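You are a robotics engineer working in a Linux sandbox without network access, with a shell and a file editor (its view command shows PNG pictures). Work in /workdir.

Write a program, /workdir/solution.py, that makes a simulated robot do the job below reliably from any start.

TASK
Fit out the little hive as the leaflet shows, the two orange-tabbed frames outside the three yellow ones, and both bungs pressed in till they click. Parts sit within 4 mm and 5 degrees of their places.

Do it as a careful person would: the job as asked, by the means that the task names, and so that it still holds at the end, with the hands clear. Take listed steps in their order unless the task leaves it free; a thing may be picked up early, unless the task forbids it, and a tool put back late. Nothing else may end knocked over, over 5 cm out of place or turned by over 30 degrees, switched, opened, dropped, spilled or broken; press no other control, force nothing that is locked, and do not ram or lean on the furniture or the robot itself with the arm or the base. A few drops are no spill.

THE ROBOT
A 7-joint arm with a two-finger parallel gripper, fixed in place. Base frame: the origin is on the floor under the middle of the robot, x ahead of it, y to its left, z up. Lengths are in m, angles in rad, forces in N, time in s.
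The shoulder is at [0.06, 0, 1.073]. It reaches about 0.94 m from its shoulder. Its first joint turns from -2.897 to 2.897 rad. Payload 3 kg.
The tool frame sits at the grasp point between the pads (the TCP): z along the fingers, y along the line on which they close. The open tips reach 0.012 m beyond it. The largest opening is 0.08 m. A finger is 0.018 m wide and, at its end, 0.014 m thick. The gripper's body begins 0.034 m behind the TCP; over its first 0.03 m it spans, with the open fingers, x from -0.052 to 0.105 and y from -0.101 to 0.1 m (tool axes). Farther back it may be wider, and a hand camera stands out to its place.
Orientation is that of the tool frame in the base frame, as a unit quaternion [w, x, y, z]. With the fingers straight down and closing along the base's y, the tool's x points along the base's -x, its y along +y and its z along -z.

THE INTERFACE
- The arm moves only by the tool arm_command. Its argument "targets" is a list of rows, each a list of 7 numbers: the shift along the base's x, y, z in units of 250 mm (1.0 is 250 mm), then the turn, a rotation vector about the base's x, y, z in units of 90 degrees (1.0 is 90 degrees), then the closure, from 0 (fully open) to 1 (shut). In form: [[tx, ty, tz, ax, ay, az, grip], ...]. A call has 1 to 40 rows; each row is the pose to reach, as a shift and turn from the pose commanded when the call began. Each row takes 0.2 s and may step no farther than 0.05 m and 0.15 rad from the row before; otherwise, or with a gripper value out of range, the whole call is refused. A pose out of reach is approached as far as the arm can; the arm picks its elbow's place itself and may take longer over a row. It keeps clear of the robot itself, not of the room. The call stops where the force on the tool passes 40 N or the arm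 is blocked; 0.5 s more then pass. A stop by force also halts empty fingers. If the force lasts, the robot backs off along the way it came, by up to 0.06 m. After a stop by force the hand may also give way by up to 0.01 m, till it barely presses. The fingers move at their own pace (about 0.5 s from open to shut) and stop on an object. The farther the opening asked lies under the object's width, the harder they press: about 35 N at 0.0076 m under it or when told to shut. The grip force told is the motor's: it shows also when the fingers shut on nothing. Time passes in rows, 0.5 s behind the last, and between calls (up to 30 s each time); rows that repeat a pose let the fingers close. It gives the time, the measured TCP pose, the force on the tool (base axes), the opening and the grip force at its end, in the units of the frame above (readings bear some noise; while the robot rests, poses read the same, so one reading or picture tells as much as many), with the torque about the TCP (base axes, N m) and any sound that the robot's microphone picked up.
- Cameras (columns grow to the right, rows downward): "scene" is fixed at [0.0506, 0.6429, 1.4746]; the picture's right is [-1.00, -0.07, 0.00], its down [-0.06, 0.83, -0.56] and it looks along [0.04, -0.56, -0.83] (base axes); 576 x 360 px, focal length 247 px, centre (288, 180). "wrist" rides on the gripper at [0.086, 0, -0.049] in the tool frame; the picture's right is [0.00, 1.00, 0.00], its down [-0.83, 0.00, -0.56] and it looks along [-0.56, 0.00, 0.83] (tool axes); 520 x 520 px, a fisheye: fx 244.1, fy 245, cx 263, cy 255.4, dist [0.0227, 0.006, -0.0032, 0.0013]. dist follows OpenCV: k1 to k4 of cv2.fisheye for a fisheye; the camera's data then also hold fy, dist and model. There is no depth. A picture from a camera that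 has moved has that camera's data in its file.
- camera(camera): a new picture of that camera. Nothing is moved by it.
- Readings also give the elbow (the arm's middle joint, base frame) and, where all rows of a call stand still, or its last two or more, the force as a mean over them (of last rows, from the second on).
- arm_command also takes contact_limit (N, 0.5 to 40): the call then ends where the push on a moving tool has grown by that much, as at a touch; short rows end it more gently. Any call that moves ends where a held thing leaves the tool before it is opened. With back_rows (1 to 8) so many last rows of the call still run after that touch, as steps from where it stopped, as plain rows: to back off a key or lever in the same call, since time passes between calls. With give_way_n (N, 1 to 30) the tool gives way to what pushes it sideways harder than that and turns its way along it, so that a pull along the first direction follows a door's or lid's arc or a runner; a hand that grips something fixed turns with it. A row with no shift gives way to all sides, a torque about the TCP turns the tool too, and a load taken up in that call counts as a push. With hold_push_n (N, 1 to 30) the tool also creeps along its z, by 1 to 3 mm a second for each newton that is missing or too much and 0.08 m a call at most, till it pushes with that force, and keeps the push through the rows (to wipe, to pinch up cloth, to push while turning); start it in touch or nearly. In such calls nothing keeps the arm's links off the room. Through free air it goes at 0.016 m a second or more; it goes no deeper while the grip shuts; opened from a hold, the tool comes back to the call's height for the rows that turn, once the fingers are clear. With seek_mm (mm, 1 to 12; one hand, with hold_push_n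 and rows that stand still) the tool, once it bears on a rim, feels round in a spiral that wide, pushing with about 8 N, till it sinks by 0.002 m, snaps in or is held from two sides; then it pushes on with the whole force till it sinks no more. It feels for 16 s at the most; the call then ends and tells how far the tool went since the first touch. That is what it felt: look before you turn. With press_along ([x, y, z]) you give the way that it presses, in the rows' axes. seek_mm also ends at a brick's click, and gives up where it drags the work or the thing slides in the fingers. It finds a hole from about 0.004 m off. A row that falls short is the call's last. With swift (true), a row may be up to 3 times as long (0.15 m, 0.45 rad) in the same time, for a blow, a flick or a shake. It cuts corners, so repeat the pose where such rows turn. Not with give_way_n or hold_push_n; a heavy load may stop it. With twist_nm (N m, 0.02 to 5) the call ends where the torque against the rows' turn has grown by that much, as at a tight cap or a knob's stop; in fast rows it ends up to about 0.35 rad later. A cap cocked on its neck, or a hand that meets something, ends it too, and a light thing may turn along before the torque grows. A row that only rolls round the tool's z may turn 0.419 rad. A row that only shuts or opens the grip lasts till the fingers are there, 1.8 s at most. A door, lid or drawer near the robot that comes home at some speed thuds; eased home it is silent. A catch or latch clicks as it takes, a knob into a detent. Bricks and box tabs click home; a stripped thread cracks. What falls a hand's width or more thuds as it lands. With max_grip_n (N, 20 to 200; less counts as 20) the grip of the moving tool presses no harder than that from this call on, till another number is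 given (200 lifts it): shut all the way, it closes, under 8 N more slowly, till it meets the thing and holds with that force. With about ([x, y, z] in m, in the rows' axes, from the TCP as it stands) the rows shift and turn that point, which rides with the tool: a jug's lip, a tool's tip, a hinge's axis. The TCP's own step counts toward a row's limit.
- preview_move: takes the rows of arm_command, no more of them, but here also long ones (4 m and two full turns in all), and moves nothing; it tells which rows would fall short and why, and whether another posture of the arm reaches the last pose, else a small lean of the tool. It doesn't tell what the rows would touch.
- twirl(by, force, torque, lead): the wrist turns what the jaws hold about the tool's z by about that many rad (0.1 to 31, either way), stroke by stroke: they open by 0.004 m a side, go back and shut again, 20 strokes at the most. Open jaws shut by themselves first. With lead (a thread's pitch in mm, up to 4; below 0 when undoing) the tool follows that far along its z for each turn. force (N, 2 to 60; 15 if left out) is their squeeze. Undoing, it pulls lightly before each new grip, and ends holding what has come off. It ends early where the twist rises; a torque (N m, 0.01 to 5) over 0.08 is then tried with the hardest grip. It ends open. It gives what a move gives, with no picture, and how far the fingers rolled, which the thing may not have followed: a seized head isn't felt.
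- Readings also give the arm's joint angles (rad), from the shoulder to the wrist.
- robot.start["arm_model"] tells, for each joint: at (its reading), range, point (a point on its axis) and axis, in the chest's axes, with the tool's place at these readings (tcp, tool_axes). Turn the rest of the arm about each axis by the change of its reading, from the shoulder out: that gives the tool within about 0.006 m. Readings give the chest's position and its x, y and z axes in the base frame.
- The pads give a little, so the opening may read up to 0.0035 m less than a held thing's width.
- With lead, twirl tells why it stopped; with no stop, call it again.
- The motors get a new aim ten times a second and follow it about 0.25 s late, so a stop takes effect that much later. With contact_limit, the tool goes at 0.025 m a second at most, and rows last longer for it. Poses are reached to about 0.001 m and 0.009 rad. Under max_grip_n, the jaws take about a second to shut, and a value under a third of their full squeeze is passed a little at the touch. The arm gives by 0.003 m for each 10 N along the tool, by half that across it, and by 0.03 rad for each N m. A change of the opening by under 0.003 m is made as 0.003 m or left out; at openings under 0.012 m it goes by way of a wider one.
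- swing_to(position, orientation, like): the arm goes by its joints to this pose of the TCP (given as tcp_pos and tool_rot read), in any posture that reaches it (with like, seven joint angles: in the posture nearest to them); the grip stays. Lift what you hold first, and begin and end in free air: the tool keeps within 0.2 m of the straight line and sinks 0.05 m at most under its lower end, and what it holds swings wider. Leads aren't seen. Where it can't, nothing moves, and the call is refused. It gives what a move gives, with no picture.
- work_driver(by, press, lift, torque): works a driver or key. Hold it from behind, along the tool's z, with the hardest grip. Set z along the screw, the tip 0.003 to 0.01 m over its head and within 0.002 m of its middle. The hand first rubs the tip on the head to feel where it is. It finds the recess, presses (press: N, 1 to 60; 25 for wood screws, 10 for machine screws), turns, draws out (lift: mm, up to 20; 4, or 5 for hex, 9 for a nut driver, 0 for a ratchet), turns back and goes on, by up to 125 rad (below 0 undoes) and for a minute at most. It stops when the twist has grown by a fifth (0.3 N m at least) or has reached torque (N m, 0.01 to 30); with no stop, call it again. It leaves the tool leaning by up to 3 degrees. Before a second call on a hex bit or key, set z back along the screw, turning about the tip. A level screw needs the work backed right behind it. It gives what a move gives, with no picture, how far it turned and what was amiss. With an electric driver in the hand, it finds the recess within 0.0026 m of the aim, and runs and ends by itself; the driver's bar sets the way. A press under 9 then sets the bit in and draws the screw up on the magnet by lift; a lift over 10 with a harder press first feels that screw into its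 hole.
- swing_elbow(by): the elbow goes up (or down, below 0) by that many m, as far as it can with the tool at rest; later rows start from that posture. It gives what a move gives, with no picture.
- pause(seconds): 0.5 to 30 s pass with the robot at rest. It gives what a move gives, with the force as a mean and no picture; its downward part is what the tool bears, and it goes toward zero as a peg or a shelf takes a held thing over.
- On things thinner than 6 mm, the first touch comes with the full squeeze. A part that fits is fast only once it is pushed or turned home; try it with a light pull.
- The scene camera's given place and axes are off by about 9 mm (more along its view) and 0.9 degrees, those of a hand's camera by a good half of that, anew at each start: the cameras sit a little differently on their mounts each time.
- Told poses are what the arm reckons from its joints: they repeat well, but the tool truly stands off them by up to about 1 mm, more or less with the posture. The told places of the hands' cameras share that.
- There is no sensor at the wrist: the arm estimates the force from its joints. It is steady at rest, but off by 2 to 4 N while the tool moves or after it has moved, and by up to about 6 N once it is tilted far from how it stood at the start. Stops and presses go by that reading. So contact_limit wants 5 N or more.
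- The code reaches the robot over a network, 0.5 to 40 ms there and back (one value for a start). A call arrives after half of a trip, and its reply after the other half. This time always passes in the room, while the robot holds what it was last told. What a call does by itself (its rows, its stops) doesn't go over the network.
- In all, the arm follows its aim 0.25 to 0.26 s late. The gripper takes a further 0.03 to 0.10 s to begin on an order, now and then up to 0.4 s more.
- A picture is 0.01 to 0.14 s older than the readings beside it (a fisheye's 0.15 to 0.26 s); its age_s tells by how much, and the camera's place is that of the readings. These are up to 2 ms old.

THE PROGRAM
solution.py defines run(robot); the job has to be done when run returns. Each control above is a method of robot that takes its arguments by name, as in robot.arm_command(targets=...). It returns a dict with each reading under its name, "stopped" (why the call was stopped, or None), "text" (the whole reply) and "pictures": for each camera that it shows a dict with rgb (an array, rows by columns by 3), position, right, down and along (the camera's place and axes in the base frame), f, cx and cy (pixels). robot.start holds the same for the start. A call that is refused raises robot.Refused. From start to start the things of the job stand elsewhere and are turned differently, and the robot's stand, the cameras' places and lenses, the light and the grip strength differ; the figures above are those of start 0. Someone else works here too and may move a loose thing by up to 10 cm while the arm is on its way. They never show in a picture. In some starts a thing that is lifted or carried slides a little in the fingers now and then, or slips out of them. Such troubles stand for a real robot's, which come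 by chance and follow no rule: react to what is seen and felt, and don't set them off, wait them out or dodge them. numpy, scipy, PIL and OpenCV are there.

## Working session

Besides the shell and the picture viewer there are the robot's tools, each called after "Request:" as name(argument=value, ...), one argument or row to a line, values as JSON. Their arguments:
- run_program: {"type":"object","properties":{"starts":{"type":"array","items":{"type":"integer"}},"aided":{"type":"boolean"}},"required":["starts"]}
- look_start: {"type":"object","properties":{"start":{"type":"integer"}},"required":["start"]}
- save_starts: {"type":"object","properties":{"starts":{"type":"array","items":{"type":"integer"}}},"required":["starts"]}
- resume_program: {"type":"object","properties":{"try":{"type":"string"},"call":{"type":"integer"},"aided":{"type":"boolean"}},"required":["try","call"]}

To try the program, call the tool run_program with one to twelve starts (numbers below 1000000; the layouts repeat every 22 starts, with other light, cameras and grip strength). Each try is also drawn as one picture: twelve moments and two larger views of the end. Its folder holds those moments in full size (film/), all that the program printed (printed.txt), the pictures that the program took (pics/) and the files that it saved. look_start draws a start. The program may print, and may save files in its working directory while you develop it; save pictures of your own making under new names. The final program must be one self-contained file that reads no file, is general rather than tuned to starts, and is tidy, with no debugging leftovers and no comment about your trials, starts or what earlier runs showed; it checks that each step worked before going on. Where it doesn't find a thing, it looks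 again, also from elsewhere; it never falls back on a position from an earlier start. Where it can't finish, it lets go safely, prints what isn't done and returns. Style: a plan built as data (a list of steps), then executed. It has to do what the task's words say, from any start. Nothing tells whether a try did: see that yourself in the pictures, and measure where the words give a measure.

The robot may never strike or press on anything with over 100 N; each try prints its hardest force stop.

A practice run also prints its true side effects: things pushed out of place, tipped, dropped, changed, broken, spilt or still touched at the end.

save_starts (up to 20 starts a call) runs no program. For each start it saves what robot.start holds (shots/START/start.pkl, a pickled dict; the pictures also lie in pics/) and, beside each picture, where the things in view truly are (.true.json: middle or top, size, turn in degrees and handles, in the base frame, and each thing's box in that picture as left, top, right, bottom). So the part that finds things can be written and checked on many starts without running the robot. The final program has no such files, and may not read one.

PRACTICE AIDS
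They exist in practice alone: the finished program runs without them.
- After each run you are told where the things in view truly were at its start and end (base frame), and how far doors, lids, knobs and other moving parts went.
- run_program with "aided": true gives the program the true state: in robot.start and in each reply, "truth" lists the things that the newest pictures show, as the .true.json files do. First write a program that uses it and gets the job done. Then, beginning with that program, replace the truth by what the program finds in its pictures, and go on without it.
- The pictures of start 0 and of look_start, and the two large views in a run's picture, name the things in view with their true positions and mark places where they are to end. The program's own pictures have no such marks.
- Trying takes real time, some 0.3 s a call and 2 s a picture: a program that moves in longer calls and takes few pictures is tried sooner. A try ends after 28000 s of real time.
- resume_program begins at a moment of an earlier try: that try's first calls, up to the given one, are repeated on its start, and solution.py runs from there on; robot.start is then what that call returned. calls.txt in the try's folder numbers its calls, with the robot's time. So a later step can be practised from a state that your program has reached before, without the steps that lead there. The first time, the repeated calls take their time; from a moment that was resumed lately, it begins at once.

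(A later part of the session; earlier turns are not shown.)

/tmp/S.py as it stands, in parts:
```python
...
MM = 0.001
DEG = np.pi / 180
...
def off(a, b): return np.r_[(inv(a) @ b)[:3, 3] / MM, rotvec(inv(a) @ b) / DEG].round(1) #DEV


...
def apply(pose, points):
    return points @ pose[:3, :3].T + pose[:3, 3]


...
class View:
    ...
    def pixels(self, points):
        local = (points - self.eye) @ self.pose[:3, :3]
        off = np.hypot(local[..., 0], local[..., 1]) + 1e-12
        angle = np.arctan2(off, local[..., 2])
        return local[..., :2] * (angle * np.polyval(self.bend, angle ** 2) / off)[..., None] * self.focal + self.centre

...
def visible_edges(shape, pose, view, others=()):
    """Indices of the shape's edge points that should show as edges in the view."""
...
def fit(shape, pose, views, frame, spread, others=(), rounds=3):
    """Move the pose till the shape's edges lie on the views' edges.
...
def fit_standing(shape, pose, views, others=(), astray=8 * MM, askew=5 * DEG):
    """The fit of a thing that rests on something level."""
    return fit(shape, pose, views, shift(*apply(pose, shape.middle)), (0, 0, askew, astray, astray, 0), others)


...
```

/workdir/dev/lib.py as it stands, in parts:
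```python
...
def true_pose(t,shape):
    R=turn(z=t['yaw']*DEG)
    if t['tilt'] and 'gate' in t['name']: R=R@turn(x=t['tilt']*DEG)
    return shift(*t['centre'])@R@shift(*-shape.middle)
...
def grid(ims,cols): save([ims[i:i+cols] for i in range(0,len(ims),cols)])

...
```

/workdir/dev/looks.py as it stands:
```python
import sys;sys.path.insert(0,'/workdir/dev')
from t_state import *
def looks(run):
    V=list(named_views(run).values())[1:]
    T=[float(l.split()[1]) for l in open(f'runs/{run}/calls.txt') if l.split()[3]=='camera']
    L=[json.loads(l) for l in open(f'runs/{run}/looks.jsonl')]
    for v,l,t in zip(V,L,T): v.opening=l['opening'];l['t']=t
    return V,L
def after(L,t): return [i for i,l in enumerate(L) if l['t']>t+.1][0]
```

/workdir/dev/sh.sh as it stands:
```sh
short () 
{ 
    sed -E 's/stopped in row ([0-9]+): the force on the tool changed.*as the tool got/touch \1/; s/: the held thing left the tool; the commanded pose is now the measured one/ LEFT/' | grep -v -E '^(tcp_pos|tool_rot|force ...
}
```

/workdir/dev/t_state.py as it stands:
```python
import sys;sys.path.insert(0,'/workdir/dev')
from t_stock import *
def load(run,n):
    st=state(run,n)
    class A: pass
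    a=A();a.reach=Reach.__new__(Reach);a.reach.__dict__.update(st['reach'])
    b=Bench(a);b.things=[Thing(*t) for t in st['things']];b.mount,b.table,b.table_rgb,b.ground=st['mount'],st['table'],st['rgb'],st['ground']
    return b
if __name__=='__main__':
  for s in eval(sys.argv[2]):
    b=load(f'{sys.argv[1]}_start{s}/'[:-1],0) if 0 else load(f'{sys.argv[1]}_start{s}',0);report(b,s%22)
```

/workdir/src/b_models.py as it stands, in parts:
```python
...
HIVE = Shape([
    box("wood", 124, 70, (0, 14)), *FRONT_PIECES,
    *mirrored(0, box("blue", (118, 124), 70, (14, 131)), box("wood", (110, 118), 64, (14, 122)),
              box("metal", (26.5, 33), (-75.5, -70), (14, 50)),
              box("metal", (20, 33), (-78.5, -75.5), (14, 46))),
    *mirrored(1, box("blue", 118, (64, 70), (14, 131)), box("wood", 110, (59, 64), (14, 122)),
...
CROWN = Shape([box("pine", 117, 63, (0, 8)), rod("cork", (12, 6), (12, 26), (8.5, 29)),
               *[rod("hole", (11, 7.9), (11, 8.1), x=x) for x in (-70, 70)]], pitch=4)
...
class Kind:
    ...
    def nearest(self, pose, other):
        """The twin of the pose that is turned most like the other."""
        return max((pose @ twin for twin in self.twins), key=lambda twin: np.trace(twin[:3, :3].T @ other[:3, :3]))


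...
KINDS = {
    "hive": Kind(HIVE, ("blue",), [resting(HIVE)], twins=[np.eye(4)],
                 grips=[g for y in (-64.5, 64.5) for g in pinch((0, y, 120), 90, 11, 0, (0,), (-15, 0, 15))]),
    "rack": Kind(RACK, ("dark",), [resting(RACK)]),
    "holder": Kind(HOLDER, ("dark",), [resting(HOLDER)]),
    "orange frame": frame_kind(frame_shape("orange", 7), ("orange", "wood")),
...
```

Request:
run_program(
  starts=[0,1,7,9,14,15,16,17,18,19,20,21],
  aided=true,
)

```text
start 0: the program ran to its end; ended at 322 s after 175 calls; force stops 0; side effects: none; picture: runs/018_start0/film.png
truly, at the start (base frame, m): hive box middle [0.759, 0.25, 0.805], turned -3.0 degrees; full comb frame middle [0.755, -0.074, 0.797], turned -90.0 degrees; wax sheet frame middle [0.755, 0.04, 0.797], turned -90.0 degrees; wax sheet frame middle [0.755, -0.036, 0.797], turned -90.0 degrees; wax sheet frame middle [0.755, -0.15, 0.797], turned -90.0 degrees; full comb frame middle [0.755, -0.112, 0.797], turned -90.0 degrees; queen excluder grid middle [0.755, 0.002, 0.794], turned -90.0 degrees; green feeder middle [0.619, 0.045, 0.766], turned -127.0 degrees; cork float middle [0.569, -0.111, 0.763], turned 32.0 degrees; entrance gate middle [0.524, 0.234, 0.752], turned 4.0 degrees; crown board middle [0.576, 0.543, 0.754], turned -103.0 degrees; hive roof middle [0.779, 0.512, 0.777], turned -96.0 degrees; red bung middle [0.586, 0.234, 0.751], turned -172.0 degrees; red bung middle [0.542, 0.32, 0.751], turned 178.0 degrees
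truly, at the end (base frame, m): hive box middle [0.779, 0.188, 0.805], turned -1.0 degrees; full comb frame middle [0.755, -0.074, 0.797], turned -90.0 degrees; wax sheet frame middle [0.755, 0.04, 0.797], turned -90.0 degrees; wax sheet frame middle [0.755, -0.036, 0.797], turned -90.0 degrees; wax sheet frame middle [0.755, -0.15, 0.797], turned -90.0 degrees; full comb frame middle [0.755, -0.112, 0.797], turned -90.0 degrees; queen excluder grid middle [0.755, 0.002, 0.794], turned -90.0 degrees; green feeder middle [0.619, 0.045, 0.766], turned -127.0 degrees; cork float middle [0.569, -0.111, 0.763], turned 32.0 degrees; entrance gate middle [0.524, 0.234, 0.752], turned 4.0 degrees; hive roof middle [0.778, 0.204, 0.896], turned 179.0 degrees; hive leaflet middle [1.043, 0.517, 0.873], turned -86.0 degrees
crown board on the hive: the hive was not where it had been
The hive is fitted out.

start 1: the program ran to its end; ended at 264 s after 148 calls; force stops 0; side effects: none; picture: runs/018_start1/film.png
truly, at the start (base frame, m): hive box middle [0.711, 0.224, 0.805], turned -88.0 degrees; full comb frame middle [0.705, -0.124, 0.797], turned -90.0 degrees; wax sheet frame middle [0.705, -0.01, 0.797], turned -90.0 degrees; wax sheet frame middle [0.705, -0.086, 0.797], turned -90.0 degrees; wax sheet frame middle [0.705, -0.2, 0.797], turned -90.0 degrees; full comb frame middle [0.705, -0.162, 0.797], turned -90.0 degrees; queen excluder grid middle [0.705, -0.048, 0.794], turned -90.0 degrees; green feeder middle [0.525, -0.04, 0.766], turned -90.0 degrees; cork float middle [0.582, -0.214, 0.763], turned 106.0 degrees; entrance gate middle [0.557, 0.034, 0.752], turned -26.0 degrees; crown board middle [0.516, 0.54, 0.754], turned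 -82.0 degrees; hive roof middle [0.703, 0.519, 0.777], turned -87.0 degrees; red bung middle [0.478, 0.221, 0.751], turned 95.0 degrees; red bung middle [0.675, 0.042, 0.751], turned -69.0 degrees
truly, at the end (base frame, m): hive box middle [0.711, 0.224, 0.805], turned -88.0 degrees; full comb frame middle [0.705, -0.124, 0.797], turned -90.0 degrees; wax sheet frame middle [0.705, -0.01, 0.797], turned -90.0 degrees; wax sheet frame middle [0.705, -0.086, 0.797], turned -90.0 degrees; wax sheet frame middle [0.705, -0.2, 0.797], turned -90.0 degrees; full comb frame middle [0.705, -0.162, 0.797], turned -90.0 degrees; queen excluder grid middle [0.705, -0.048, 0.794], turned -90.0 degrees; green feeder middle [0.525, -0.04, 0.766], turned -90.0 degrees; cork float middle [0.582, -0.214, 0.763], turned 106.0 degrees; entrance gate middle [0.557, 0.034, 0.752], turned -26.0 degrees; hive roof middle [0.726, 0.222, 0.896], turned -88.0 degrees; red bung middle [0.675, 0.042, 0.751], turned -69.0 degrees; hive leaflet middle [0.935, 0.498, 0.873], turned -96.0 degrees
GAVE UP second bung pressed in there is no way to bring the bung to its place
The hive is fitted out.

start 7: the program ran to its end; ended at 85 s after 43 calls; force stops 0; side effects: none; picture: runs/018_start7/film.png
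truly, at the start (base frame, m): hive box middle [0.731, 0.205, 0.805], turned -83.0 degrees; full comb frame middle [0.705, -0.074, 0.797], turned -90.0 degrees; wax sheet frame middle [0.705, 0.04, 0.797], turned -90.0 degrees; wax sheet frame middle [0.705, -0.036, 0.797], turned -90.0 degrees; wax sheet frame middle [0.705, -0.15, 0.797], turned -90.0 degrees; full comb frame middle [0.705, -0.112, 0.797], turned -90.0 degrees; queen excluder grid middle [0.705, 0.002, 0.794], turned -90.0 degrees; green feeder middle [0.524, 0.063, 0.766], turned -88.0 degrees; cork float middle [0.537, -0.067, 0.763], turned 24.0 degrees; entrance gate middle [0.488, 0.15, 0.768], turned 84.0 degrees; crown board middle [0.548, 0.485, 0.754], turned -90.0 degrees; hive roof middle [0.745, 0.504, 0.777], turned -98.0 degrees; red bung middle [0.463, 0.304, 0.751], turned 44.0 degrees; red bung middle [0.453, -0.029, 0.751], turned -132.0 degrees
truly, at the end (base frame, m): hive box middle [0.731, 0.205, 0.805], turned -83.0 degrees; full comb frame middle [0.705, -0.074, 0.797], turned -90.0 degrees; wax sheet frame middle [0.705, 0.04, 0.797], turned -90.0 degrees; wax sheet frame middle [0.705, -0.036, 0.797], turned -90.0 degrees; wax sheet frame middle [0.705, -0.15, 0.797], turned -90.0 degrees; full comb frame middle [0.705, -0.112, 0.797], turned -90.0 degrees; queen excluder grid middle [0.705, 0.002, 0.794], turned -90.0 degrees; green feeder middle [0.524, 0.063, 0.766], turned -88.0 degrees; cork float middle [0.537, -0.067, 0.763], turned 24.0 degrees; entrance gate middle [0.488, 0.15, 0.768], turned 84.0 degrees; crown board middle [0.548, 0.485, 0.754], turned -90.0 degrees; hive roof middle [0.745, 0.504, 0.777], turned -98.0 degrees; red bung middle [0.463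, 0.304, 0.751], turned 44.0 degrees; red bung middle [0.453, -0.029, 0.751], turned -132.0 degrees
No swing: it found no way there; nothing moved
No swing: it found no way there; nothing moved
Stopped: the arm does not get there.  Not done: crown board on the hive; first bung pressed in; second bung pressed in; roof on top.

start 9: the program ran to its end; ended at 393 s after 196 calls; force stops 1, the hardest at 40 N; side effects: none; picture: runs/018_start9/film.png
truly, at the start (base frame, m): hive box middle [0.716, 0.305, 0.805], turned 80.0 degrees; full comb frame middle [0.705, -0.024, 0.797], turned -90.0 degrees; wax sheet frame middle [0.705, 0.09, 0.797], turned -90.0 degrees; wax sheet frame middle [0.705, 0.014, 0.797], turned -90.0 degrees; wax sheet frame middle [0.705, -0.1, 0.797], turned -90.0 degrees; full comb frame middle [0.705, -0.062, 0.797], turned -90.0 degrees; queen excluder grid middle [0.705, 0.052, 0.794], turned -90.0 degrees; green feeder middle [0.528, 0.02, 0.766], turned -93.0 degrees; cork float middle [0.561, -0.092, 0.763], turned -165.0 degrees; entrance gate middle [0.51, 0.361, 0.752], turned -47.0 degrees; crown board middle [0.503, 0.571, 0.754], turned -86.0 degrees; hive roof middle [0.708, 0.617, 0.777], turned -78.0 degrees; red bung middle [0.565, 0.191, 0.751], turned -31.0 degrees; red bung middle [0.51, 0.118, 0.751], turned -80.0 degrees
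truly, at the end (base frame, m): hive box middle [0.716, 0.305, 0.805], turned 80.0 degrees; full comb frame middle [0.705, -0.024, 0.797], turned -90.0 degrees; wax sheet frame middle [0.705, 0.09, 0.797], turned -90.0 degrees; wax sheet frame middle [0.705, 0.014, 0.797], turned -90.0 degrees; wax sheet frame middle [0.705, -0.1, 0.797], turned -90.0 degrees; full comb frame middle [0.705, -0.062, 0.797], turned -90.0 degrees; queen excluder grid middle [0.705, 0.052, 0.794], turned -90.0 degrees; green feeder middle [0.528, 0.02, 0.766], turned -93.0 degrees; cork float middle [0.561, -0.092, 0.763], turned -165.0 degrees; entrance gate middle [0.51, 0.361, 0.752], turned -47.0 degrees; hive roof middle [0.701, 0.307, 0.896], turned -100.0 degrees; hive leaflet middle [0.957, 0.58, 0.873], turned -84.0 degrees
first bung pressed in: the fingers missed the bung
The hive is fitted out.

start 14: the program crashed; ended at 190 s after 84 calls; force stops 0; side effects: none; picture: runs/018_start14/film.png
truly, at the start (base frame, m): hive box middle [0.786, 0.211, 0.805], turned -96.0 degrees; full comb frame middle [0.805, -0.124, 0.797], turned -90.0 degrees; wax sheet frame middle [0.805, -0.01, 0.797], turned -90.0 degrees; wax sheet frame middle [0.805, -0.086, 0.797], turned -90.0 degrees; wax sheet frame middle [0.805, -0.2, 0.797], turned -90.0 degrees; full comb frame middle [0.805, -0.162, 0.797], turned -90.0 degrees; queen excluder grid middle [0.805, -0.048, 0.794], turned -90.0 degrees; green feeder middle [0.667, 0.014, 0.766], turned -66.0 degrees; cork float middle [0.655, -0.125, 0.763], turned 140.0 degrees; entrance gate middle [0.55, -0.026, 0.752], turned 55.0 degrees; crown board middle [0.615, 0.51, 0.754], turned -90.0 degrees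; hive roof middle [0.789, 0.52, 0.777], turned -95.0 degrees; red bung middle [0.611, 0.226, 0.751], turned 19.0 degrees; red bung middle [0.574, 0.158, 0.751], turned 60.0 degrees
truly, at the end (base frame, m): hive box middle [0.786, 0.211, 0.805], turned -96.0 degrees; full comb frame middle [0.805, -0.124, 0.797], turned -90.0 degrees; wax sheet frame middle [0.805, -0.01, 0.797], turned -90.0 degrees; wax sheet frame middle [0.805, -0.086, 0.797], turned -90.0 degrees; wax sheet frame middle [0.805, -0.2, 0.797], turned -90.0 degrees; full comb frame middle [0.805, -0.162, 0.797], turned -90.0 degrees; queen excluder grid middle [0.805, -0.048, 0.794], turned -90.0 degrees; green feeder middle [0.667, 0.014, 0.766], turned -66.0 degrees; cork float middle [0.655, -0.125, 0.763], turned 140.0 degrees; entrance gate middle [0.55, -0.026, 0.752], turned 55.0 degrees; crown board middle [0.802, 0.21, 0.876], turned -96.0 degrees; hive roof middle [0.789, 0.52, 0.777], turned -95.0 degrees; red bung middle [0.611, 0.226, 0.751], turned 19.0 degrees; red bung middle [0.616, -0.17, 0.751], turned 129.0 degrees
first bung pressed in: stopped in row 38: the held thing left the tool; the commanded pose is now the measured one
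Traceback (most recent call last):
  File "solution.py", line 1670, in run
    job.do(todo)
    ~~~~~~^^^^^^
  File "solution.py", line 1705, in _do2
    try: _do(j, todo)
         ~~~^^^^^^^^^
  File "solution.py", line 1425, in do
    thing, way = self.choose(todo)
                 ~~~~~~~~~~~^^^^^^
  File "solution.py", line 1453, in choose
    way = self.planner.hive_move(todo if step.part == "crown board" else [step], todo)
  File "solution.py", line 1390, in hive_move
    hive = self.bench.hive
           ^^^^^^^^^^^^^^^
  File "solution.py", line 949, in hive
    return self.named("hive")[0]
           ~~~~~~~~~~~~~~~~~~^^^
IndexError: list index out of range

start 15: the program ran to its end; ended at 350 s after 185 calls; force stops 0; side effects: none; picture: runs/018_start15/film.png
truly, at the start (base frame, m): hive box middle [0.703, 0.192, 0.805], turned -177.0 degrees; full comb frame middle [0.705, -0.124, 0.797], turned -90.0 degrees; wax sheet frame middle [0.705, -0.01, 0.797], turned -90.0 degrees; wax sheet frame middle [0.705, -0.086, 0.797], turned -90.0 degrees; wax sheet frame middle [0.705, -0.2, 0.797], turned -90.0 degrees; full comb frame middle [0.705, -0.162, 0.797], turned -90.0 degrees; queen excluder grid middle [0.705, -0.048, 0.794], turned -90.0 degrees; green feeder middle [0.487, -0.008, 0.766], turned -102.0 degrees; cork float middle [0.591, -0.073, 0.763], turned 10.0 degrees; entrance gate middle [0.468, -0.129, 0.752], turned 59.0 degrees; crown board middle [0.502, 0.458, 0.754], turned -94.0 degrees; hive roof middle [0.704, 0.543, 0.777], turned -100.0 degrees; red bung middle [0.525, 0.169, 0.751], turned 31.0 degrees; red bung middle [0.586, 0.014, 0.751], turned 100.0 degrees
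truly, at the end (base frame, m): hive box middle [0.703, 0.192, 0.805], turned -176.0 degrees; full comb frame middle [0.705, -0.124, 0.797], turned -90.0 degrees; wax sheet frame middle [0.705, -0.01, 0.797], turned -90.0 degrees; wax sheet frame middle [0.705, -0.086, 0.797], turned -90.0 degrees; wax sheet frame middle [0.705, -0.2, 0.797], turned -90.0 degrees; full comb frame middle [0.705, -0.162, 0.797], turned -90.0 degrees; queen excluder grid middle [0.705, -0.048, 0.794], turned -90.0 degrees; green feeder middle [0.487, -0.008, 0.766], turned -102.0 degrees; cork float middle [0.591, -0.073, 0.763], turned 10.0 degrees; entrance gate middle [0.468, -0.129, 0.752], turned 59.0 degrees; hive roof middle [0.704, 0.176, 0.896], turned -176.0 degrees; hive leaflet middle [0.975, 0.381, 0.873], turned -94.0 degrees
roof on top: the fingers missed the roof
The hive is fitted out.

start 16: the program ran to its end; ended at 291 s after 148 calls; force stops 0; side effects: none; picture: runs/018_start16/film.png
truly, at the start (base frame, m): hive box middle [0.675, 0.208, 0.805], turned -173.0 degrees; full comb frame middle [0.705, -0.074, 0.797], turned -90.0 degrees; wax sheet frame middle [0.705, 0.04, 0.797], turned -90.0 degrees; wax sheet frame middle [0.705, -0.036, 0.797], turned -90.0 degrees; wax sheet frame middle [0.705, -0.15, 0.797], turned -90.0 degrees; full comb frame middle [0.705, -0.112, 0.797], turned -90.0 degrees; queen excluder grid middle [0.705, 0.002, 0.794], turned -90.0 degrees; green feeder middle [0.538, -0.006, 0.766], turned 45.0 degrees; cork float middle [0.52, -0.189, 0.763], turned -74.0 degrees; entrance gate middle [0.453, 0.386, 0.752], turned 61.0 degrees; crown board middle [0.497, 0.562, 0.754], turned -90.0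 degrees; hive roof middle [0.699, 0.584, 0.777], turned -73.0 degrees; red bung middle [0.481, 0.271, 0.751], turned 5.0 degrees; red bung middle [0.698, 0.394, 0.751], turned -18.0 degrees
truly, at the end (base frame, m): hive box middle [0.676, 0.208, 0.805], turned -173.0 degrees; full comb frame middle [0.705, -0.074, 0.797], turned -90.0 degrees; wax sheet frame middle [0.705, 0.04, 0.797], turned -90.0 degrees; wax sheet frame middle [0.705, -0.036, 0.797], turned -90.0 degrees; wax sheet frame middle [0.705, -0.15, 0.797], turned -90.0 degrees; full comb frame middle [0.705, -0.112, 0.797], turned -90.0 degrees; queen excluder grid middle [0.705, 0.002, 0.794], turned -90.0 degrees; green feeder middle [0.538, -0.006, 0.766], turned 45.0 degrees; cork float middle [0.52, -0.189, 0.763], turned -74.0 degrees; entrance gate middle [0.453, 0.386, 0.752], turned 61.0 degrees; hive roof middle [0.676, 0.191, 0.896], turned -173.0 degrees
The hive is fitted out.

start 17: the program ran to its end; ended at 291 s after 145 calls; force stops 0; side effects: none; picture: runs/018_start17/film.png
truly, at the start (base frame, m): hive box middle [0.756, 0.174, 0.805], turned -90.0 degrees; full comb frame middle [0.755, -0.124, 0.797], turned -90.0 degrees; wax sheet frame middle [0.755, -0.01, 0.797], turned -90.0 degrees; wax sheet frame middle [0.755, -0.086, 0.797], turned -90.0 degrees; wax sheet frame middle [0.755, -0.2, 0.797], turned -90.0 degrees; full comb frame middle [0.755, -0.162, 0.797], turned -90.0 degrees; queen excluder grid middle [0.755, -0.048, 0.794], turned -90.0 degrees; green feeder middle [0.611, -0.05, 0.766], turned -46.0 degrees; cork float middle [0.54, -0.251, 0.763], turned -81.0 degrees; entrance gate middle [0.494, 0.072, 0.749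], turned 125.0 degrees; crown board middle [0.566, 0.468, 0.754], turned -94.0 degrees; hive roof middle [0.784, 0.534, 0.777], turned -77.0 degrees; red bung middle [0.621, 0.258, 0.751], turned -39.0 degrees; red bung middle [0.556, 0.207, 0.751], turned -9.0 degrees
truly, at the end (base frame, m): hive box middle [0.757, 0.174, 0.805], turned -90.0 degrees; full comb frame middle [0.755, -0.124, 0.797], turned -90.0 degrees; wax sheet frame middle [0.755, -0.01, 0.797], turned -90.0 degrees; wax sheet frame middle [0.755, -0.086, 0.797], turned -90.0 degrees; wax sheet frame middle [0.755, -0.2, 0.797], turned -90.0 degrees; full comb frame middle [0.755, -0.162, 0.797], turned -90.0 degrees; queen excluder grid middle [0.755, -0.048, 0.794], turned -90.0 degrees; green feeder middle [0.611, -0.05, 0.766], turned -46.0 degrees; cork float middle [0.54, -0.251, 0.763], turned -81.0 degrees; entrance gate middle [0.494, 0.072, 0.749], turned 125.0 degrees; hive roof middle [0.772, 0.175, 0.896], turned 90.0 degrees; hive leaflet middle [1.026, 0.446, 0.873], turned -91.0 degrees
The hive is fitted out.

start 18: the program ran to its end; ended at 358 s after 184 calls; force stops 0; side effects: none; picture: runs/018_start18/film.png
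truly, at the start (base frame, m): hive box middle [0.701, 0.279, 0.805], turned -92.0 degrees; full comb frame middle [0.705, -0.024, 0.797], turned -90.0 degrees; wax sheet frame middle [0.705, 0.09, 0.797], turned -90.0 degrees; wax sheet frame middle [0.705, 0.014, 0.797], turned -90.0 degrees; wax sheet frame middle [0.705, -0.1, 0.797], turned -90.0 degrees; full comb frame middle [0.705, -0.062, 0.797], turned -90.0 degrees; queen excluder grid middle [0.705, 0.052, 0.794], turned -90.0 degrees; green feeder middle [0.53, 0.021, 0.766], turned -153.0 degrees; cork float middle [0.442, 0.178, 0.763], turned 2.0 degrees; entrance gate middle [0.515, -0.16, 0.752], turned 168.0 degrees; crown board middle [0.511, 0.59, 0.754], turned -96.0 degrees; hive roof middle [0.692, 0.643, 0.777], turned -89.0 degrees; red bung middle [0.552, 0.317, 0.751], turned 156.0 degrees; red bung middle [0.555, 0.258, 0.751], turned 118.0 degrees
truly, at the end (base frame, m): hive box middle [0.701, 0.279, 0.805], turned -92.0 degrees; full comb frame middle [0.705, -0.024, 0.797], turned -90.0 degrees; wax sheet frame middle [0.705, 0.09, 0.797], turned -90.0 degrees; wax sheet frame middle [0.705, 0.014, 0.797], turned -90.0 degrees; wax sheet frame middle [0.705, -0.1, 0.797], turned -90.0 degrees; full comb frame middle [0.705, -0.062, 0.797], turned -90.0 degrees; queen excluder grid middle [0.705, 0.052, 0.794], turned -90.0 degrees; green feeder middle [0.53, 0.021, 0.766], turned -153.0 degrees; cork float middle [0.442, 0.178, 0.763], turned 2.0 degrees; entrance gate middle [0.515, -0.16, 0.752], turned 168.0 degrees; hive roof middle [0.717, 0.28, 0.896], turned -92.0 degrees; hive leaflet middle [0.952, 0.456, 0.873], turned -80.0 degrees
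crown board on the hive: stopped in row 13: the held thing left the tool; the commanded pose is now the measured one
The hive is fitted out.

start 19: the program ran to its end; ended at 356 s after 195 calls; force stops 0; side effects: none; picture: runs/018_start19/film.png
truly, at the start (base frame, m): hive box middle [0.636, 0.226, 0.805], turned -80.0 degrees; full comb frame middle [0.705, -0.074, 0.797], turned -90.0 degrees; wax sheet frame middle [0.705, 0.04, 0.797], turned -90.0 degrees; wax sheet frame middle [0.705, -0.036, 0.797], turned -90.0 degrees; wax sheet frame middle [0.705, -0.15, 0.797], turned -90.0 degrees; full comb frame middle [0.705, -0.112, 0.797], turned -90.0 degrees; queen excluder grid middle [0.705, 0.002, 0.794], turned -90.0 degrees; green feeder middle [0.57, 0.017, 0.766], turned 83.0 degrees; cork float middle [0.584, -0.182, 0.763], turned -135.0 degrees; entrance gate middle [0.569, -0.071, 0.752], turned 135.0 degrees; crown board middle [0.504, 0.561, 0.754], turned -91.0 degrees; hive roof middle [0.699, 0.548, 0.777], turned -84.0 degrees; red bung middle [0.477, 0.369, 0.751], turned -77.0 degrees; red bung middle [0.452, 0.244, 0.751], turned -135.0 degrees
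truly, at the end (base frame, m): hive box middle [0.636, 0.226, 0.805], turned -80.0 degrees; full comb frame middle [0.705, -0.074, 0.797], turned -90.0 degrees; wax sheet frame middle [0.705, 0.04, 0.797], turned -90.0 degrees; wax sheet frame middle [0.705, -0.036, 0.797], turned -90.0 degrees; wax sheet frame middle [0.705, -0.15, 0.797], turned -90.0 degrees; full comb frame middle [0.705, -0.112, 0.797], turned -90.0 degrees; queen excluder grid middle [0.705, 0.002, 0.794], turned -90.0 degrees; green feeder middle [0.57, 0.017, 0.766], turned 83.0 degrees; cork float middle [0.584, -0.182, 0.763], turned -135.0 degrees; entrance gate middle [0.569, -0.071, 0.752], turned 135.0 degrees; hive roof middle [0.651, 0.228, 0.896], turned -80.0 degrees; hive leaflet middle [0.958, 0.395, 0.873], turned -79.0 degrees
crown board on the hive: the fingers missed the crown board
The hive is fitted out.

start 20: the program ran to its end; ended at 438 s after 265 calls; force stops 0; side effects: none; picture: runs/018_start20/film.png
truly, at the start (base frame, m): hive box middle [0.559, 0.344, 0.805], turned 86.0 degrees; full comb frame middle [0.655, 0.026, 0.797], turned -90.0 degrees; wax sheet frame middle [0.655, 0.14, 0.797], turned -90.0 degrees; wax sheet frame middle [0.655, 0.064, 0.797], turned -90.0 degrees; wax sheet frame middle [0.655, -0.05, 0.797], turned -90.0 degrees; full comb frame middle [0.655, -0.012, 0.797], turned -90.0 degrees; queen excluder grid middle [0.655, 0.102, 0.794], turned -90.0 degrees; green feeder middle [0.512, 0.126, 0.766], turned -110.0 degrees; cork float middle [0.512, 0.018, 0.763], turned 0.0 degrees; entrance gate middle [0.384, 0.082, 0.752], turned 29.0 degrees; crown board middle [0.479, 0.706, 0.754], turned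 -84.0 degrees; hive roof middle [0.68, 0.656, 0.777], turned -101.0 degrees; red bung middle [0.463, 0.53, 0.751], turned -51.0 degrees; red bung middle [0.707, 0.336, 0.751], turned 93.0 degrees
truly, at the end (base frame, m): hive box middle [0.558, 0.344, 0.805], turned 86.0 degrees; full comb frame middle [0.655, 0.026, 0.797], turned -90.0 degrees; wax sheet frame middle [0.655, 0.14, 0.797], turned -90.0 degrees; wax sheet frame middle [0.655, 0.064, 0.797], turned -90.0 degrees; wax sheet frame middle [0.655, -0.05, 0.797], turned -90.0 degrees; full comb frame middle [0.655, -0.012, 0.797], turned -90.0 degrees; queen excluder grid middle [0.655, 0.102, 0.794], turned -90.0 degrees; green feeder middle [0.512, 0.126, 0.766], turned -110.0 degrees; cork float middle [0.512, 0.018, 0.763], turned 0.0 degrees; entrance gate middle [0.384, 0.082, 0.752], turned 29.0 degrees; hive roof middle [0.543, 0.343, 0.896], turned -94.0 degrees
crown board on the hive: the crown board does not go in
The hive is fitted out.

start 21: the program ran to its end; ended at 250 s after 131 calls; force stops 0; side effects: none; picture: runs/018_start21/film.png
truly, at the start (base frame, m): hive box middle [0.625, 0.302, 0.805], turned 95.0 degrees; full comb frame middle [0.655, -0.024, 0.797], turned -90.0 degrees; wax sheet frame middle [0.655, 0.09, 0.797], turned -90.0 degrees; wax sheet frame middle [0.655, 0.014, 0.797], turned -90.0 degrees; wax sheet frame middle [0.655, -0.1, 0.797], turned -90.0 degrees; full comb frame middle [0.655, -0.062, 0.797], turned -90.0 degrees; queen excluder grid middle [0.655, 0.052, 0.794], turned -90.0 degrees; green feeder middle [0.491, -0.099, 0.766], turned -21.0 degrees; cork float middle [0.619, -0.176, 0.763], turned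 126.0 degrees; entrance gate middle [0.479, 0.237, 0.751], turned -139.0 degrees; crown board middle [0.446, 0.622, 0.754], turned -91.0 degrees; hive roof middle [0.64, 0.598, 0.777], turned -88.0 degrees; red bung middle [0.435, 0.338, 0.751], turned -95.0 degrees; red bung middle [0.475, 0.063, 0.751], turned 90.0 degrees
truly, at the end (base frame, m): hive box middle [0.625, 0.302, 0.805], turned 95.0 degrees; full comb frame middle [0.655, -0.024, 0.797], turned -90.0 degrees; wax sheet frame middle [0.655, 0.09, 0.797], turned -90.0 degrees; wax sheet frame middle [0.655, 0.014, 0.797], turned -90.0 degrees; wax sheet frame middle [0.655, -0.1, 0.797], turned -90.0 degrees; full comb frame middle [0.655, -0.062, 0.797], turned -90.0 degrees; queen excluder grid middle [0.655, 0.052, 0.794], turned -90.0 degrees; green feeder middle [0.491, -0.099, 0.766], turned -21.0 degrees; cork float middle [0.619, -0.176, 0.763], turned 126.0 degrees; entrance gate middle [0.479, 0.237, 0.751], turned -139.0 degrees; hive roof middle [0.609, 0.3, 0.896], turned -85.0 degrees; hive leaflet middle [0.873, 0.486, 0.873], turned -85.0 degrees
The hive is fitted out.
```

```bash
cd /workdir; . dev/sh.sh; for s in 7 0; do echo "#### $s"; sed -n '/^==/,$p' runs/018_start$s/log.txt | short 130 | head -16; done; grep -h SHORT runs/018_*/log.txt | cut -c1-140; for s in 9 15 19; do echo "#### $s"; grep -B4 -A3 -E "missed" runs/018_start$s/log.txt | short 130; done; echo; grep -B3 -A3 "passed\|over 40\|40 N" runs/018_start9/log.txt | short 170 | head -12;  tail -4 runs/018_start7/calls.txt | cut -c1-200
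```

```text
#### 7
#### 0
== crown board on the hive 35.9
  way crown board True False 0.0 40.0 [758.61, 265.42, 861.84]
   confirm hive 0.13 0.04 [-1.2, -1.3, 0.0, 0.0, 0.0, 0.2]
hive [0.52, 0.46, 0.2, 0.18, 0.17]
   found again hive [23.2, -60.8, 0.0, 0.0, 0.0, 2.4]
  TROUBLE the hive was not where it had been
   confirm crown board 0.9 0.9 [-0.1, 0.1, 0.0, 0.0, 0.0, 0.0]
  way crown board True False 0.0 40.0 [778.53, 203.48, 861.84]
   confirm hive 0.58 0.86 [-0.0, -0.1, 0.0, 0.0, 0.0, -0.1]
   confirm crown board 0.87 0.9 [0.1, -0.1, 0.0, 0.0, 0.0, -0.1]
   confirm crown board 0.85 0.9 [0.2, 0.1, 0.0, 0.0, 0.0, 0.1]
   grip 22.8 35.2 [-0.3, -0.1, 0.3, -0.1, 0.1, 0.0]
   in hand [0.82, 0.82] [0.4, -0.3, -0.6, -0.1, -0.0, -0.2]
   stop: touch 9 [] [-0.8, -0.3, -0.4] [0.11, -0.27, 0.04]
   left (0, 0) 3.86 [-0.8, -0.3, -0.4] [0.11, -0.27, 0.04]
   in hand [0.79, 0.62] [0.5, -0.8, -0.8, 1.7, -0.2, -0.1]
   SHORT 38.21 12.44 [0.95, 1.15, -0.04, 0.42, -0.05, 1.86, -0.35]
   SHORT 34.23 11.46 [0.95, 1.17, -0.04, 0.38, -0.04, 1.88, -0.33]
#### 9
== first bung pressed in 120.8
  way bung True False 0.0 46.0 [687.9, 238.83, 863.07]
   confirm bung 0.68 0.95 [0.6, 0.2, 0.0, 0.0, 0.0, 0.0]
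   grip 0.0 33.0 [0.1, -0.3, -0.7, -0.1, -0.1, 0.0]
  TROUBLE the fingers missed the bung
   confirm bung 0.13 0.0 [-6.3, -5.0, 0.0, 0.0, 0.0, 0.0]
bung [0.65, 0.4, 0.39, 0.33, 0.0]
   found again bung [73.8, -16.3, 0.0, 0.0, 0.0, 0.0]
#### 15
   confirm hive 0.84 0.85 [0.1, 0.6, 0.0, 0.0, 0.0, 0.1]
   confirm roof 0.79 0.77 [-0.2, -0.0, 0.0, -0.0, -0.0, -0.1]
   confirm roof 0.86 0.87 [0.2, 0.2, -0.0, 0.0, 0.0, 0.0]
   grip 0.0 21.1 [0.0, -0.1, -0.1, -0.1, -0.4, -0.1]
  TROUBLE the fingers missed the roof
   confirm roof 0.23 0.0 [0.8, 3.7, -0.0, 0.0, 0.0, 0.1]
roof [0.58, 0.58, 0.34, 0.32, 0.13]
   found again roof [-0.1, 97.6, -0.2, 0.3, 0.0, 180.0]
#### 19
   confirm hive 0.63 0.85 [0.3, -0.2, 0.0, 0.0, 0.0, -0.1]
   confirm crown board 0.89 0.81 [0.1, 0.4, 0.0, 0.0, 0.0, -0.0]
   confirm crown board 0.88 0.74 [0.3, -0.4, 0.0, 0.0, 0.0, 0.1]
   grip 0.0 21.2 [-0.4, -0.4, 0.1, -0.2, -0.2, 0.0]
  TROUBLE the fingers missed the crown board
   confirm crown board 0.16 0.65 [-2.4, 10.1, 0.0, 0.0, 0.0, -2.2]
crown board [0.73, 0.72, 0.24, 0.09, 0.09]
   found again crown board [-60.4, 14.5, 0.0, 0.0, 0.0, 1.0]

  way roof False True 30.0 37.71 [560.0, 580.0, 740.07]
   confirm roof 0.79 0.78 [0.1, 0.2, 0.0, 0.0, 0.0, -0.1]
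   grip 20.1 43.0 [0.2, -0.2, -1.5, -0.6, 0.2, -0.1]
   stop: stopped in row 27: the force on the tool passed its limit at 40 N (the readings are from after the stop); the commanded pose is now the measured one [] [-1.8, 0.
   dragged [-2.2, -41.4, 15.9, 1.1, -0.3, 0.4] [-1.8, 0.8, 3.8] 0.0
   confirm roof 0.38 0.61 [1.1, -7.8, -0.2, 0.0, -0.0, 1.3]
  way roof True False 10.48 32.0 [700.12, 307.75, 858.07]
38 81.7 s arm_command
39 82.7 s arm_command
40 83.8 s arm_command
41 84.7 s arm_command
```

```bash
cd /workdir; . dev/sh.sh; for s in 0 1 9 15 16 17 18 19 20 21; do echo "$s: $(grep -E '^   (left|pressed|check)' runs/018_start$s/log.txt | sed -E 's/   left \(([^)]*)\) ([-0-9.]+).*/L\2/; s/   pressed /P/; s/   check ([0-9.]+) .*/C\1/; s/ True/!/' | tr '\n' ' ')"; done; sed -n '/^== crown/,/TROUBLE/p' runs/018_start20/log.txt | short 120 | grep -v "in hand\|touch" | head -32
```

```text
0: L3.86 L-0.17 C0.85 L7.03 P0.33! C0.69 L6.58 P-0.13! C0.67 L0.54 C0.7 
1: L5.2 L5.69 L5.49 L4.84 L5.48 L0.88 C0.84 L7.07 P0.67! C0.7 L0.59 C0.74 
9: L0.03 C0.83 L6.85 P0.25! C0.73 L7.3 P0.11! C0.83 L0.34 C0.68 
15: L1.03 C0.85 L6.46 P0.07! C0.79 L7.59 P0.8! C0.85 L0.63 C0.7 
16: L-0.29 C0.87 L6.94 P0.24! C0.75 L6.72 P-0.38! C0.81 L-0.01 C0.75 
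17: L-0.0 C0.87 L7.6 P0.6! C0.73 L6.91 P0.31! C0.67 L1.22 C0.86 
18: L0.14 C0.85 L7.02 P-1.17! C0.74 L7.28 P-0.52! C0.72 L1.65 C0.81 
19: L4.15 L0.53 C0.86 L6.94 P-0.06! C0.75 L7.05 P0.55! C0.87 L1.05 C0.8 
20: L7.41 L5.61 L8.6 L9.0 L9.7 L9.8 L5.4 L9.45 L9.45 L5.45 L7.91 L8.61 L0.81 C0.84 L7.16 P1.17! C0.72 L8.04 P2.04! C0.74 L0.8 C0.78 
21: L-0.11 C0.77 L7.03 P-0.07! C0.67 L6.5 P-0.7! C0.67 L1.19 C0.7 
== crown board on the hive 37.8
  way crown board True False 15.0 40.0 [543.41, 344.41, 861.79]
   confirm hive 0.66 0.81 [0.1, -0.1, 0.0, 0.0, 0.0, -0.1]
   confirm crown board 0.87 0.86 [0.7, -0.1, 0.0, 0.0, 0.0, -0.0]
   confirm crown board 0.88 0.89 [-0.2, -0.2, 0.0, 0.0, 0.0, 0.1]
   grip 22.9 42.0 [-0.8, -0.0, -0.6, -0.2, -0.3, -0.5]
   left (0, 0) 7.41 [1.4, 0.0, 0.3] [-0.32, 0.0, 0.18]
   goal [543.41, 344.41, 861.79] 85.69
   left (0, 0) 5.61 [1.3, -0.7, 3.4] [-0.35, 0.03, 0.14]
   goal [543.41, 344.41, 861.79] 85.69
   left (0, 1.5) 8.6 [0.7, -0.2, 0.0] [-0.19, 0.06, 0.1]
   goal [541.92, 344.52, 861.79] 85.69
   left (0, -1.5) 9.0 [1.5, -0.6, 1.7] [-0.37, -0.11, 0.11]
   goal [544.91, 344.3, 861.79] 85.69
   left (1.8, 0) 9.7 [0.7, -0.4, 2.1] [-0.13, -0.02, 0.24]
   goal [543.55, 346.2, 861.79] 85.69
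   left (-1.8, 0) 9.8 [-0.9, 0.3, 1.3] [-0.27, -0.14, 0.01]
   goal [543.28, 342.62, 861.79] 85.69
   left (2, 2) 5.4 [1.2, -0.6, -0.4] [-0.01, 0.02, 0.21]
   goal [541.57, 346.56, 861.79] 85.69
   left (-2, -2) 9.45 [-0.1, -1.6, 1.0] [-0.1, -0.11, 0.2]
   goal [545.26, 342.26, 861.79] 85.69
   left (2, -2) 9.45 [-1.5, -1.3, 1.8] [-0.2, -0.33, 0.18]
   goal [545.56, 346.25, 861.79] 85.69
   left (-2, 2) 5.45 [1.6, 0.7, 2.4] [-0.58, -0.11, 0.1]
   goal [541.27, 342.57, 861.79] 85.69
  TROUBLE the crown board does not go in
```

```bash
cd /workdir; cat > /tmp/t.py <<'E'
import sys;sys.path.insert(0,'/workdir/dev')
from looks import *
ims=[]
for s in (1,20):
    V,L=looks(f'018_start{s}')
    I=[i for i,l in enumerate(L) if l['held']=='crown board']
    for i in I[:8]:
        v=V[i];th={n:np.array(p) for n,p,f in L[i]['things']}
        t={t['name']:t for t in L[i]['truth']}
        H=th['hive'];C=true_pose(t['crown board'],CROWN)
        C2,q=fit(CROWN,C,[v],v.tool,np.array([1.5*DEG,4*DEG,2*DEG,2.5*MM,.8*MM,2.5*MM]))
        C2=KINDS['crown board'].nearest(C2,H)
        Ht=true_pose(t['hive box'],HIVE) if 'hive box' in t else H
        v.load=[(CROWN,C2)]
        H2,qh=fit_standing(HIVE,H,[v],(),2*MM,1*DEG)
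        print(s,i,'est',off(H,C2),round(q,2),'rel',off(H2,C2)[[0,1,5]],round(qh,2),'true',off(Ht,C)[:3],off(Ht,H)[[0,1,5]])
        if i==I[1]:
            im=cv2.resize(v.rgb,None,fx=1.5,fy=1.5,interpolation=cv2.INTER_CUBIC)
            for x,y in v.pixels(apply(H,HIVE.edge[visible_edges(HIVE,H,v)])): cv2.circle(im,(int((x+.5)*1.5),int((y+.5)*1.5)),1,(255,0,0),-1)
            v.load=[]
            for x,y in v.pixels(apply(C2,CROWN.edge[visible_edges(CROWN,C2,v)])): cv2.circle(im,(int((x+.5)*1.5),int((y+.5)*1.5)),1,(0,255,0),-1)
            ims.append(im)
grid(ims,2)
E
python3 /tmp/t.py
```

```text
1 14 est [ 2.100e+00 -1.000e-01  1.509e+02  0.000e+00 -2.000e-01  1.000e-01] 0.83 rel [ 1.8 -0.8  0.1] 0.71 true [  2.5  -1.1 151. ] [ 1.7 -0.5 -0.2]
1 15 est [ 2.200e+00 -0.000e+00  1.274e+02 -1.000e-01 -2.400e+00  0.000e+00] 0.81 rel [ 2.6 -0.1 -0.1] 0.71 true [  2.5  -1.1 127. ] [ 1.7 -0.5 -0.2]
1 16 est [  2.2  -0.3 150.9  -0.3  -1.2   0. ] 0.86 rel [ 1.7 -0.7 -0.1] 0.73 true [  2.5  -1.1 151. ] [ 1.7 -0.5 -0.2]
1 17 est [ 1.500e+00  8.000e-01  1.274e+02 -1.000e-01 -2.300e+00 -0.000e+00] 0.77 rel [ 1.6  0.5 -0.2] 0.68 true [  1.6  -0.  127. ] [ 1.7 -0.5 -0.2]
1 18 est [  0.4  -0.2 150.1  -0.2  -0.2   0.4] 0.84 rel [ 0.2 -0.6  0.3] 0.74 true [  0.5  -1.  150. ] [ 1.7 -0.5 -0.2]
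1 19 est [-1.000e-01  3.300e+00  1.273e+02  4.000e+00 -2.000e-01 -5.000e-01] 0.82 rel [-0.7  3.2 -0.6] 0.69 true [  0.6   2.  127. ] [ 1.7 -0.5 -0.2]
1 20 est [  0.9   1.8 150.5   3.9  -0.2  -0.4] 0.82 rel [ 0.6  1.2 -0.6] 0.75 true [  1.6  -0.  150. ] [ 1.7 -0.5 -0.2]
1 21 est [ -0.3  -3.5 127.4  -4.3  -0.2   0.9] 0.88 rel [-1.  -3.9  0.8] 0.68 true [  0.5  -3.  127. ] [ 1.7 -0.5 -0.2]
20 14 est [-1.300e+00  6.000e-01  1.502e+02  2.000e-01  1.000e-01 -5.000e-01] 0.77 rel [-1.5  0.  -0.7] 0.94 true [ -1.1  -0.  150. ] [-0.6 -0.6 -0.4]
20 15 est [ -1.3   0.5 129.    0.4   1.6  -0.4] 0.76 rel [-1.9 -0.2 -0.5] 0.93 true [ -1.1  -0.  129. ] [-0.6 -0.6 -0.4]
20 16 est [ -1.7   1.  150.3   0.5   0.4  -0.3] 0.75 rel [-1.8  0.5 -0.5] 0.96 true [-2.1e+00 -1.0e-01  1.5e+02] [-0.6 -0.6 -0.4]
20 17 est [-2.100e+00 -5.000e-01  1.273e+02 -2.000e-01  2.100e+00 -1.000e-01] 0.77 rel [-4.8 -0.9 -0.3] 0.88 true [-2.10e+00 -1.00e-01  1.27e+02] [-0.6 -0.6 -0.4]
20 18 est [ -0.2   1.6 150.2   0.9   0.3  -0.2] 0.75 rel [-0.2  1.2 -0.4] 0.96 true [ -1.2   1.  150. ] [-0.6 -0.6 -0.4]
20 19 est [ 1.000e-01  2.000e-01  1.305e+02 -7.000e-01 -2.000e-01  3.000e-01] 0.78 rel [ 0.4 -0.2  0.2] 0.97 true [-1.0e-01  0.0e+00  1.3e+02] [-0.6 -0.6 -0.4]
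20 20 est [ -0.6   0.3 150.5  -0.4  -0.5   0.3] 0.76 rel [-0.8 -0.3  0.2] 0.84 true [ -1.1  -0.  150. ] [-0.6 -0.6 -0.4]
20 21 est [-0.000e+00 -3.000e+00  1.308e+02 -1.200e+00 -1.000e-01 -0.000e+00] 0.82 rel [-0.8 -3.7 -0.4] 0.76 true [ -0.9  -3.  130. ] [-0.6 -0.6 -0.4]
```

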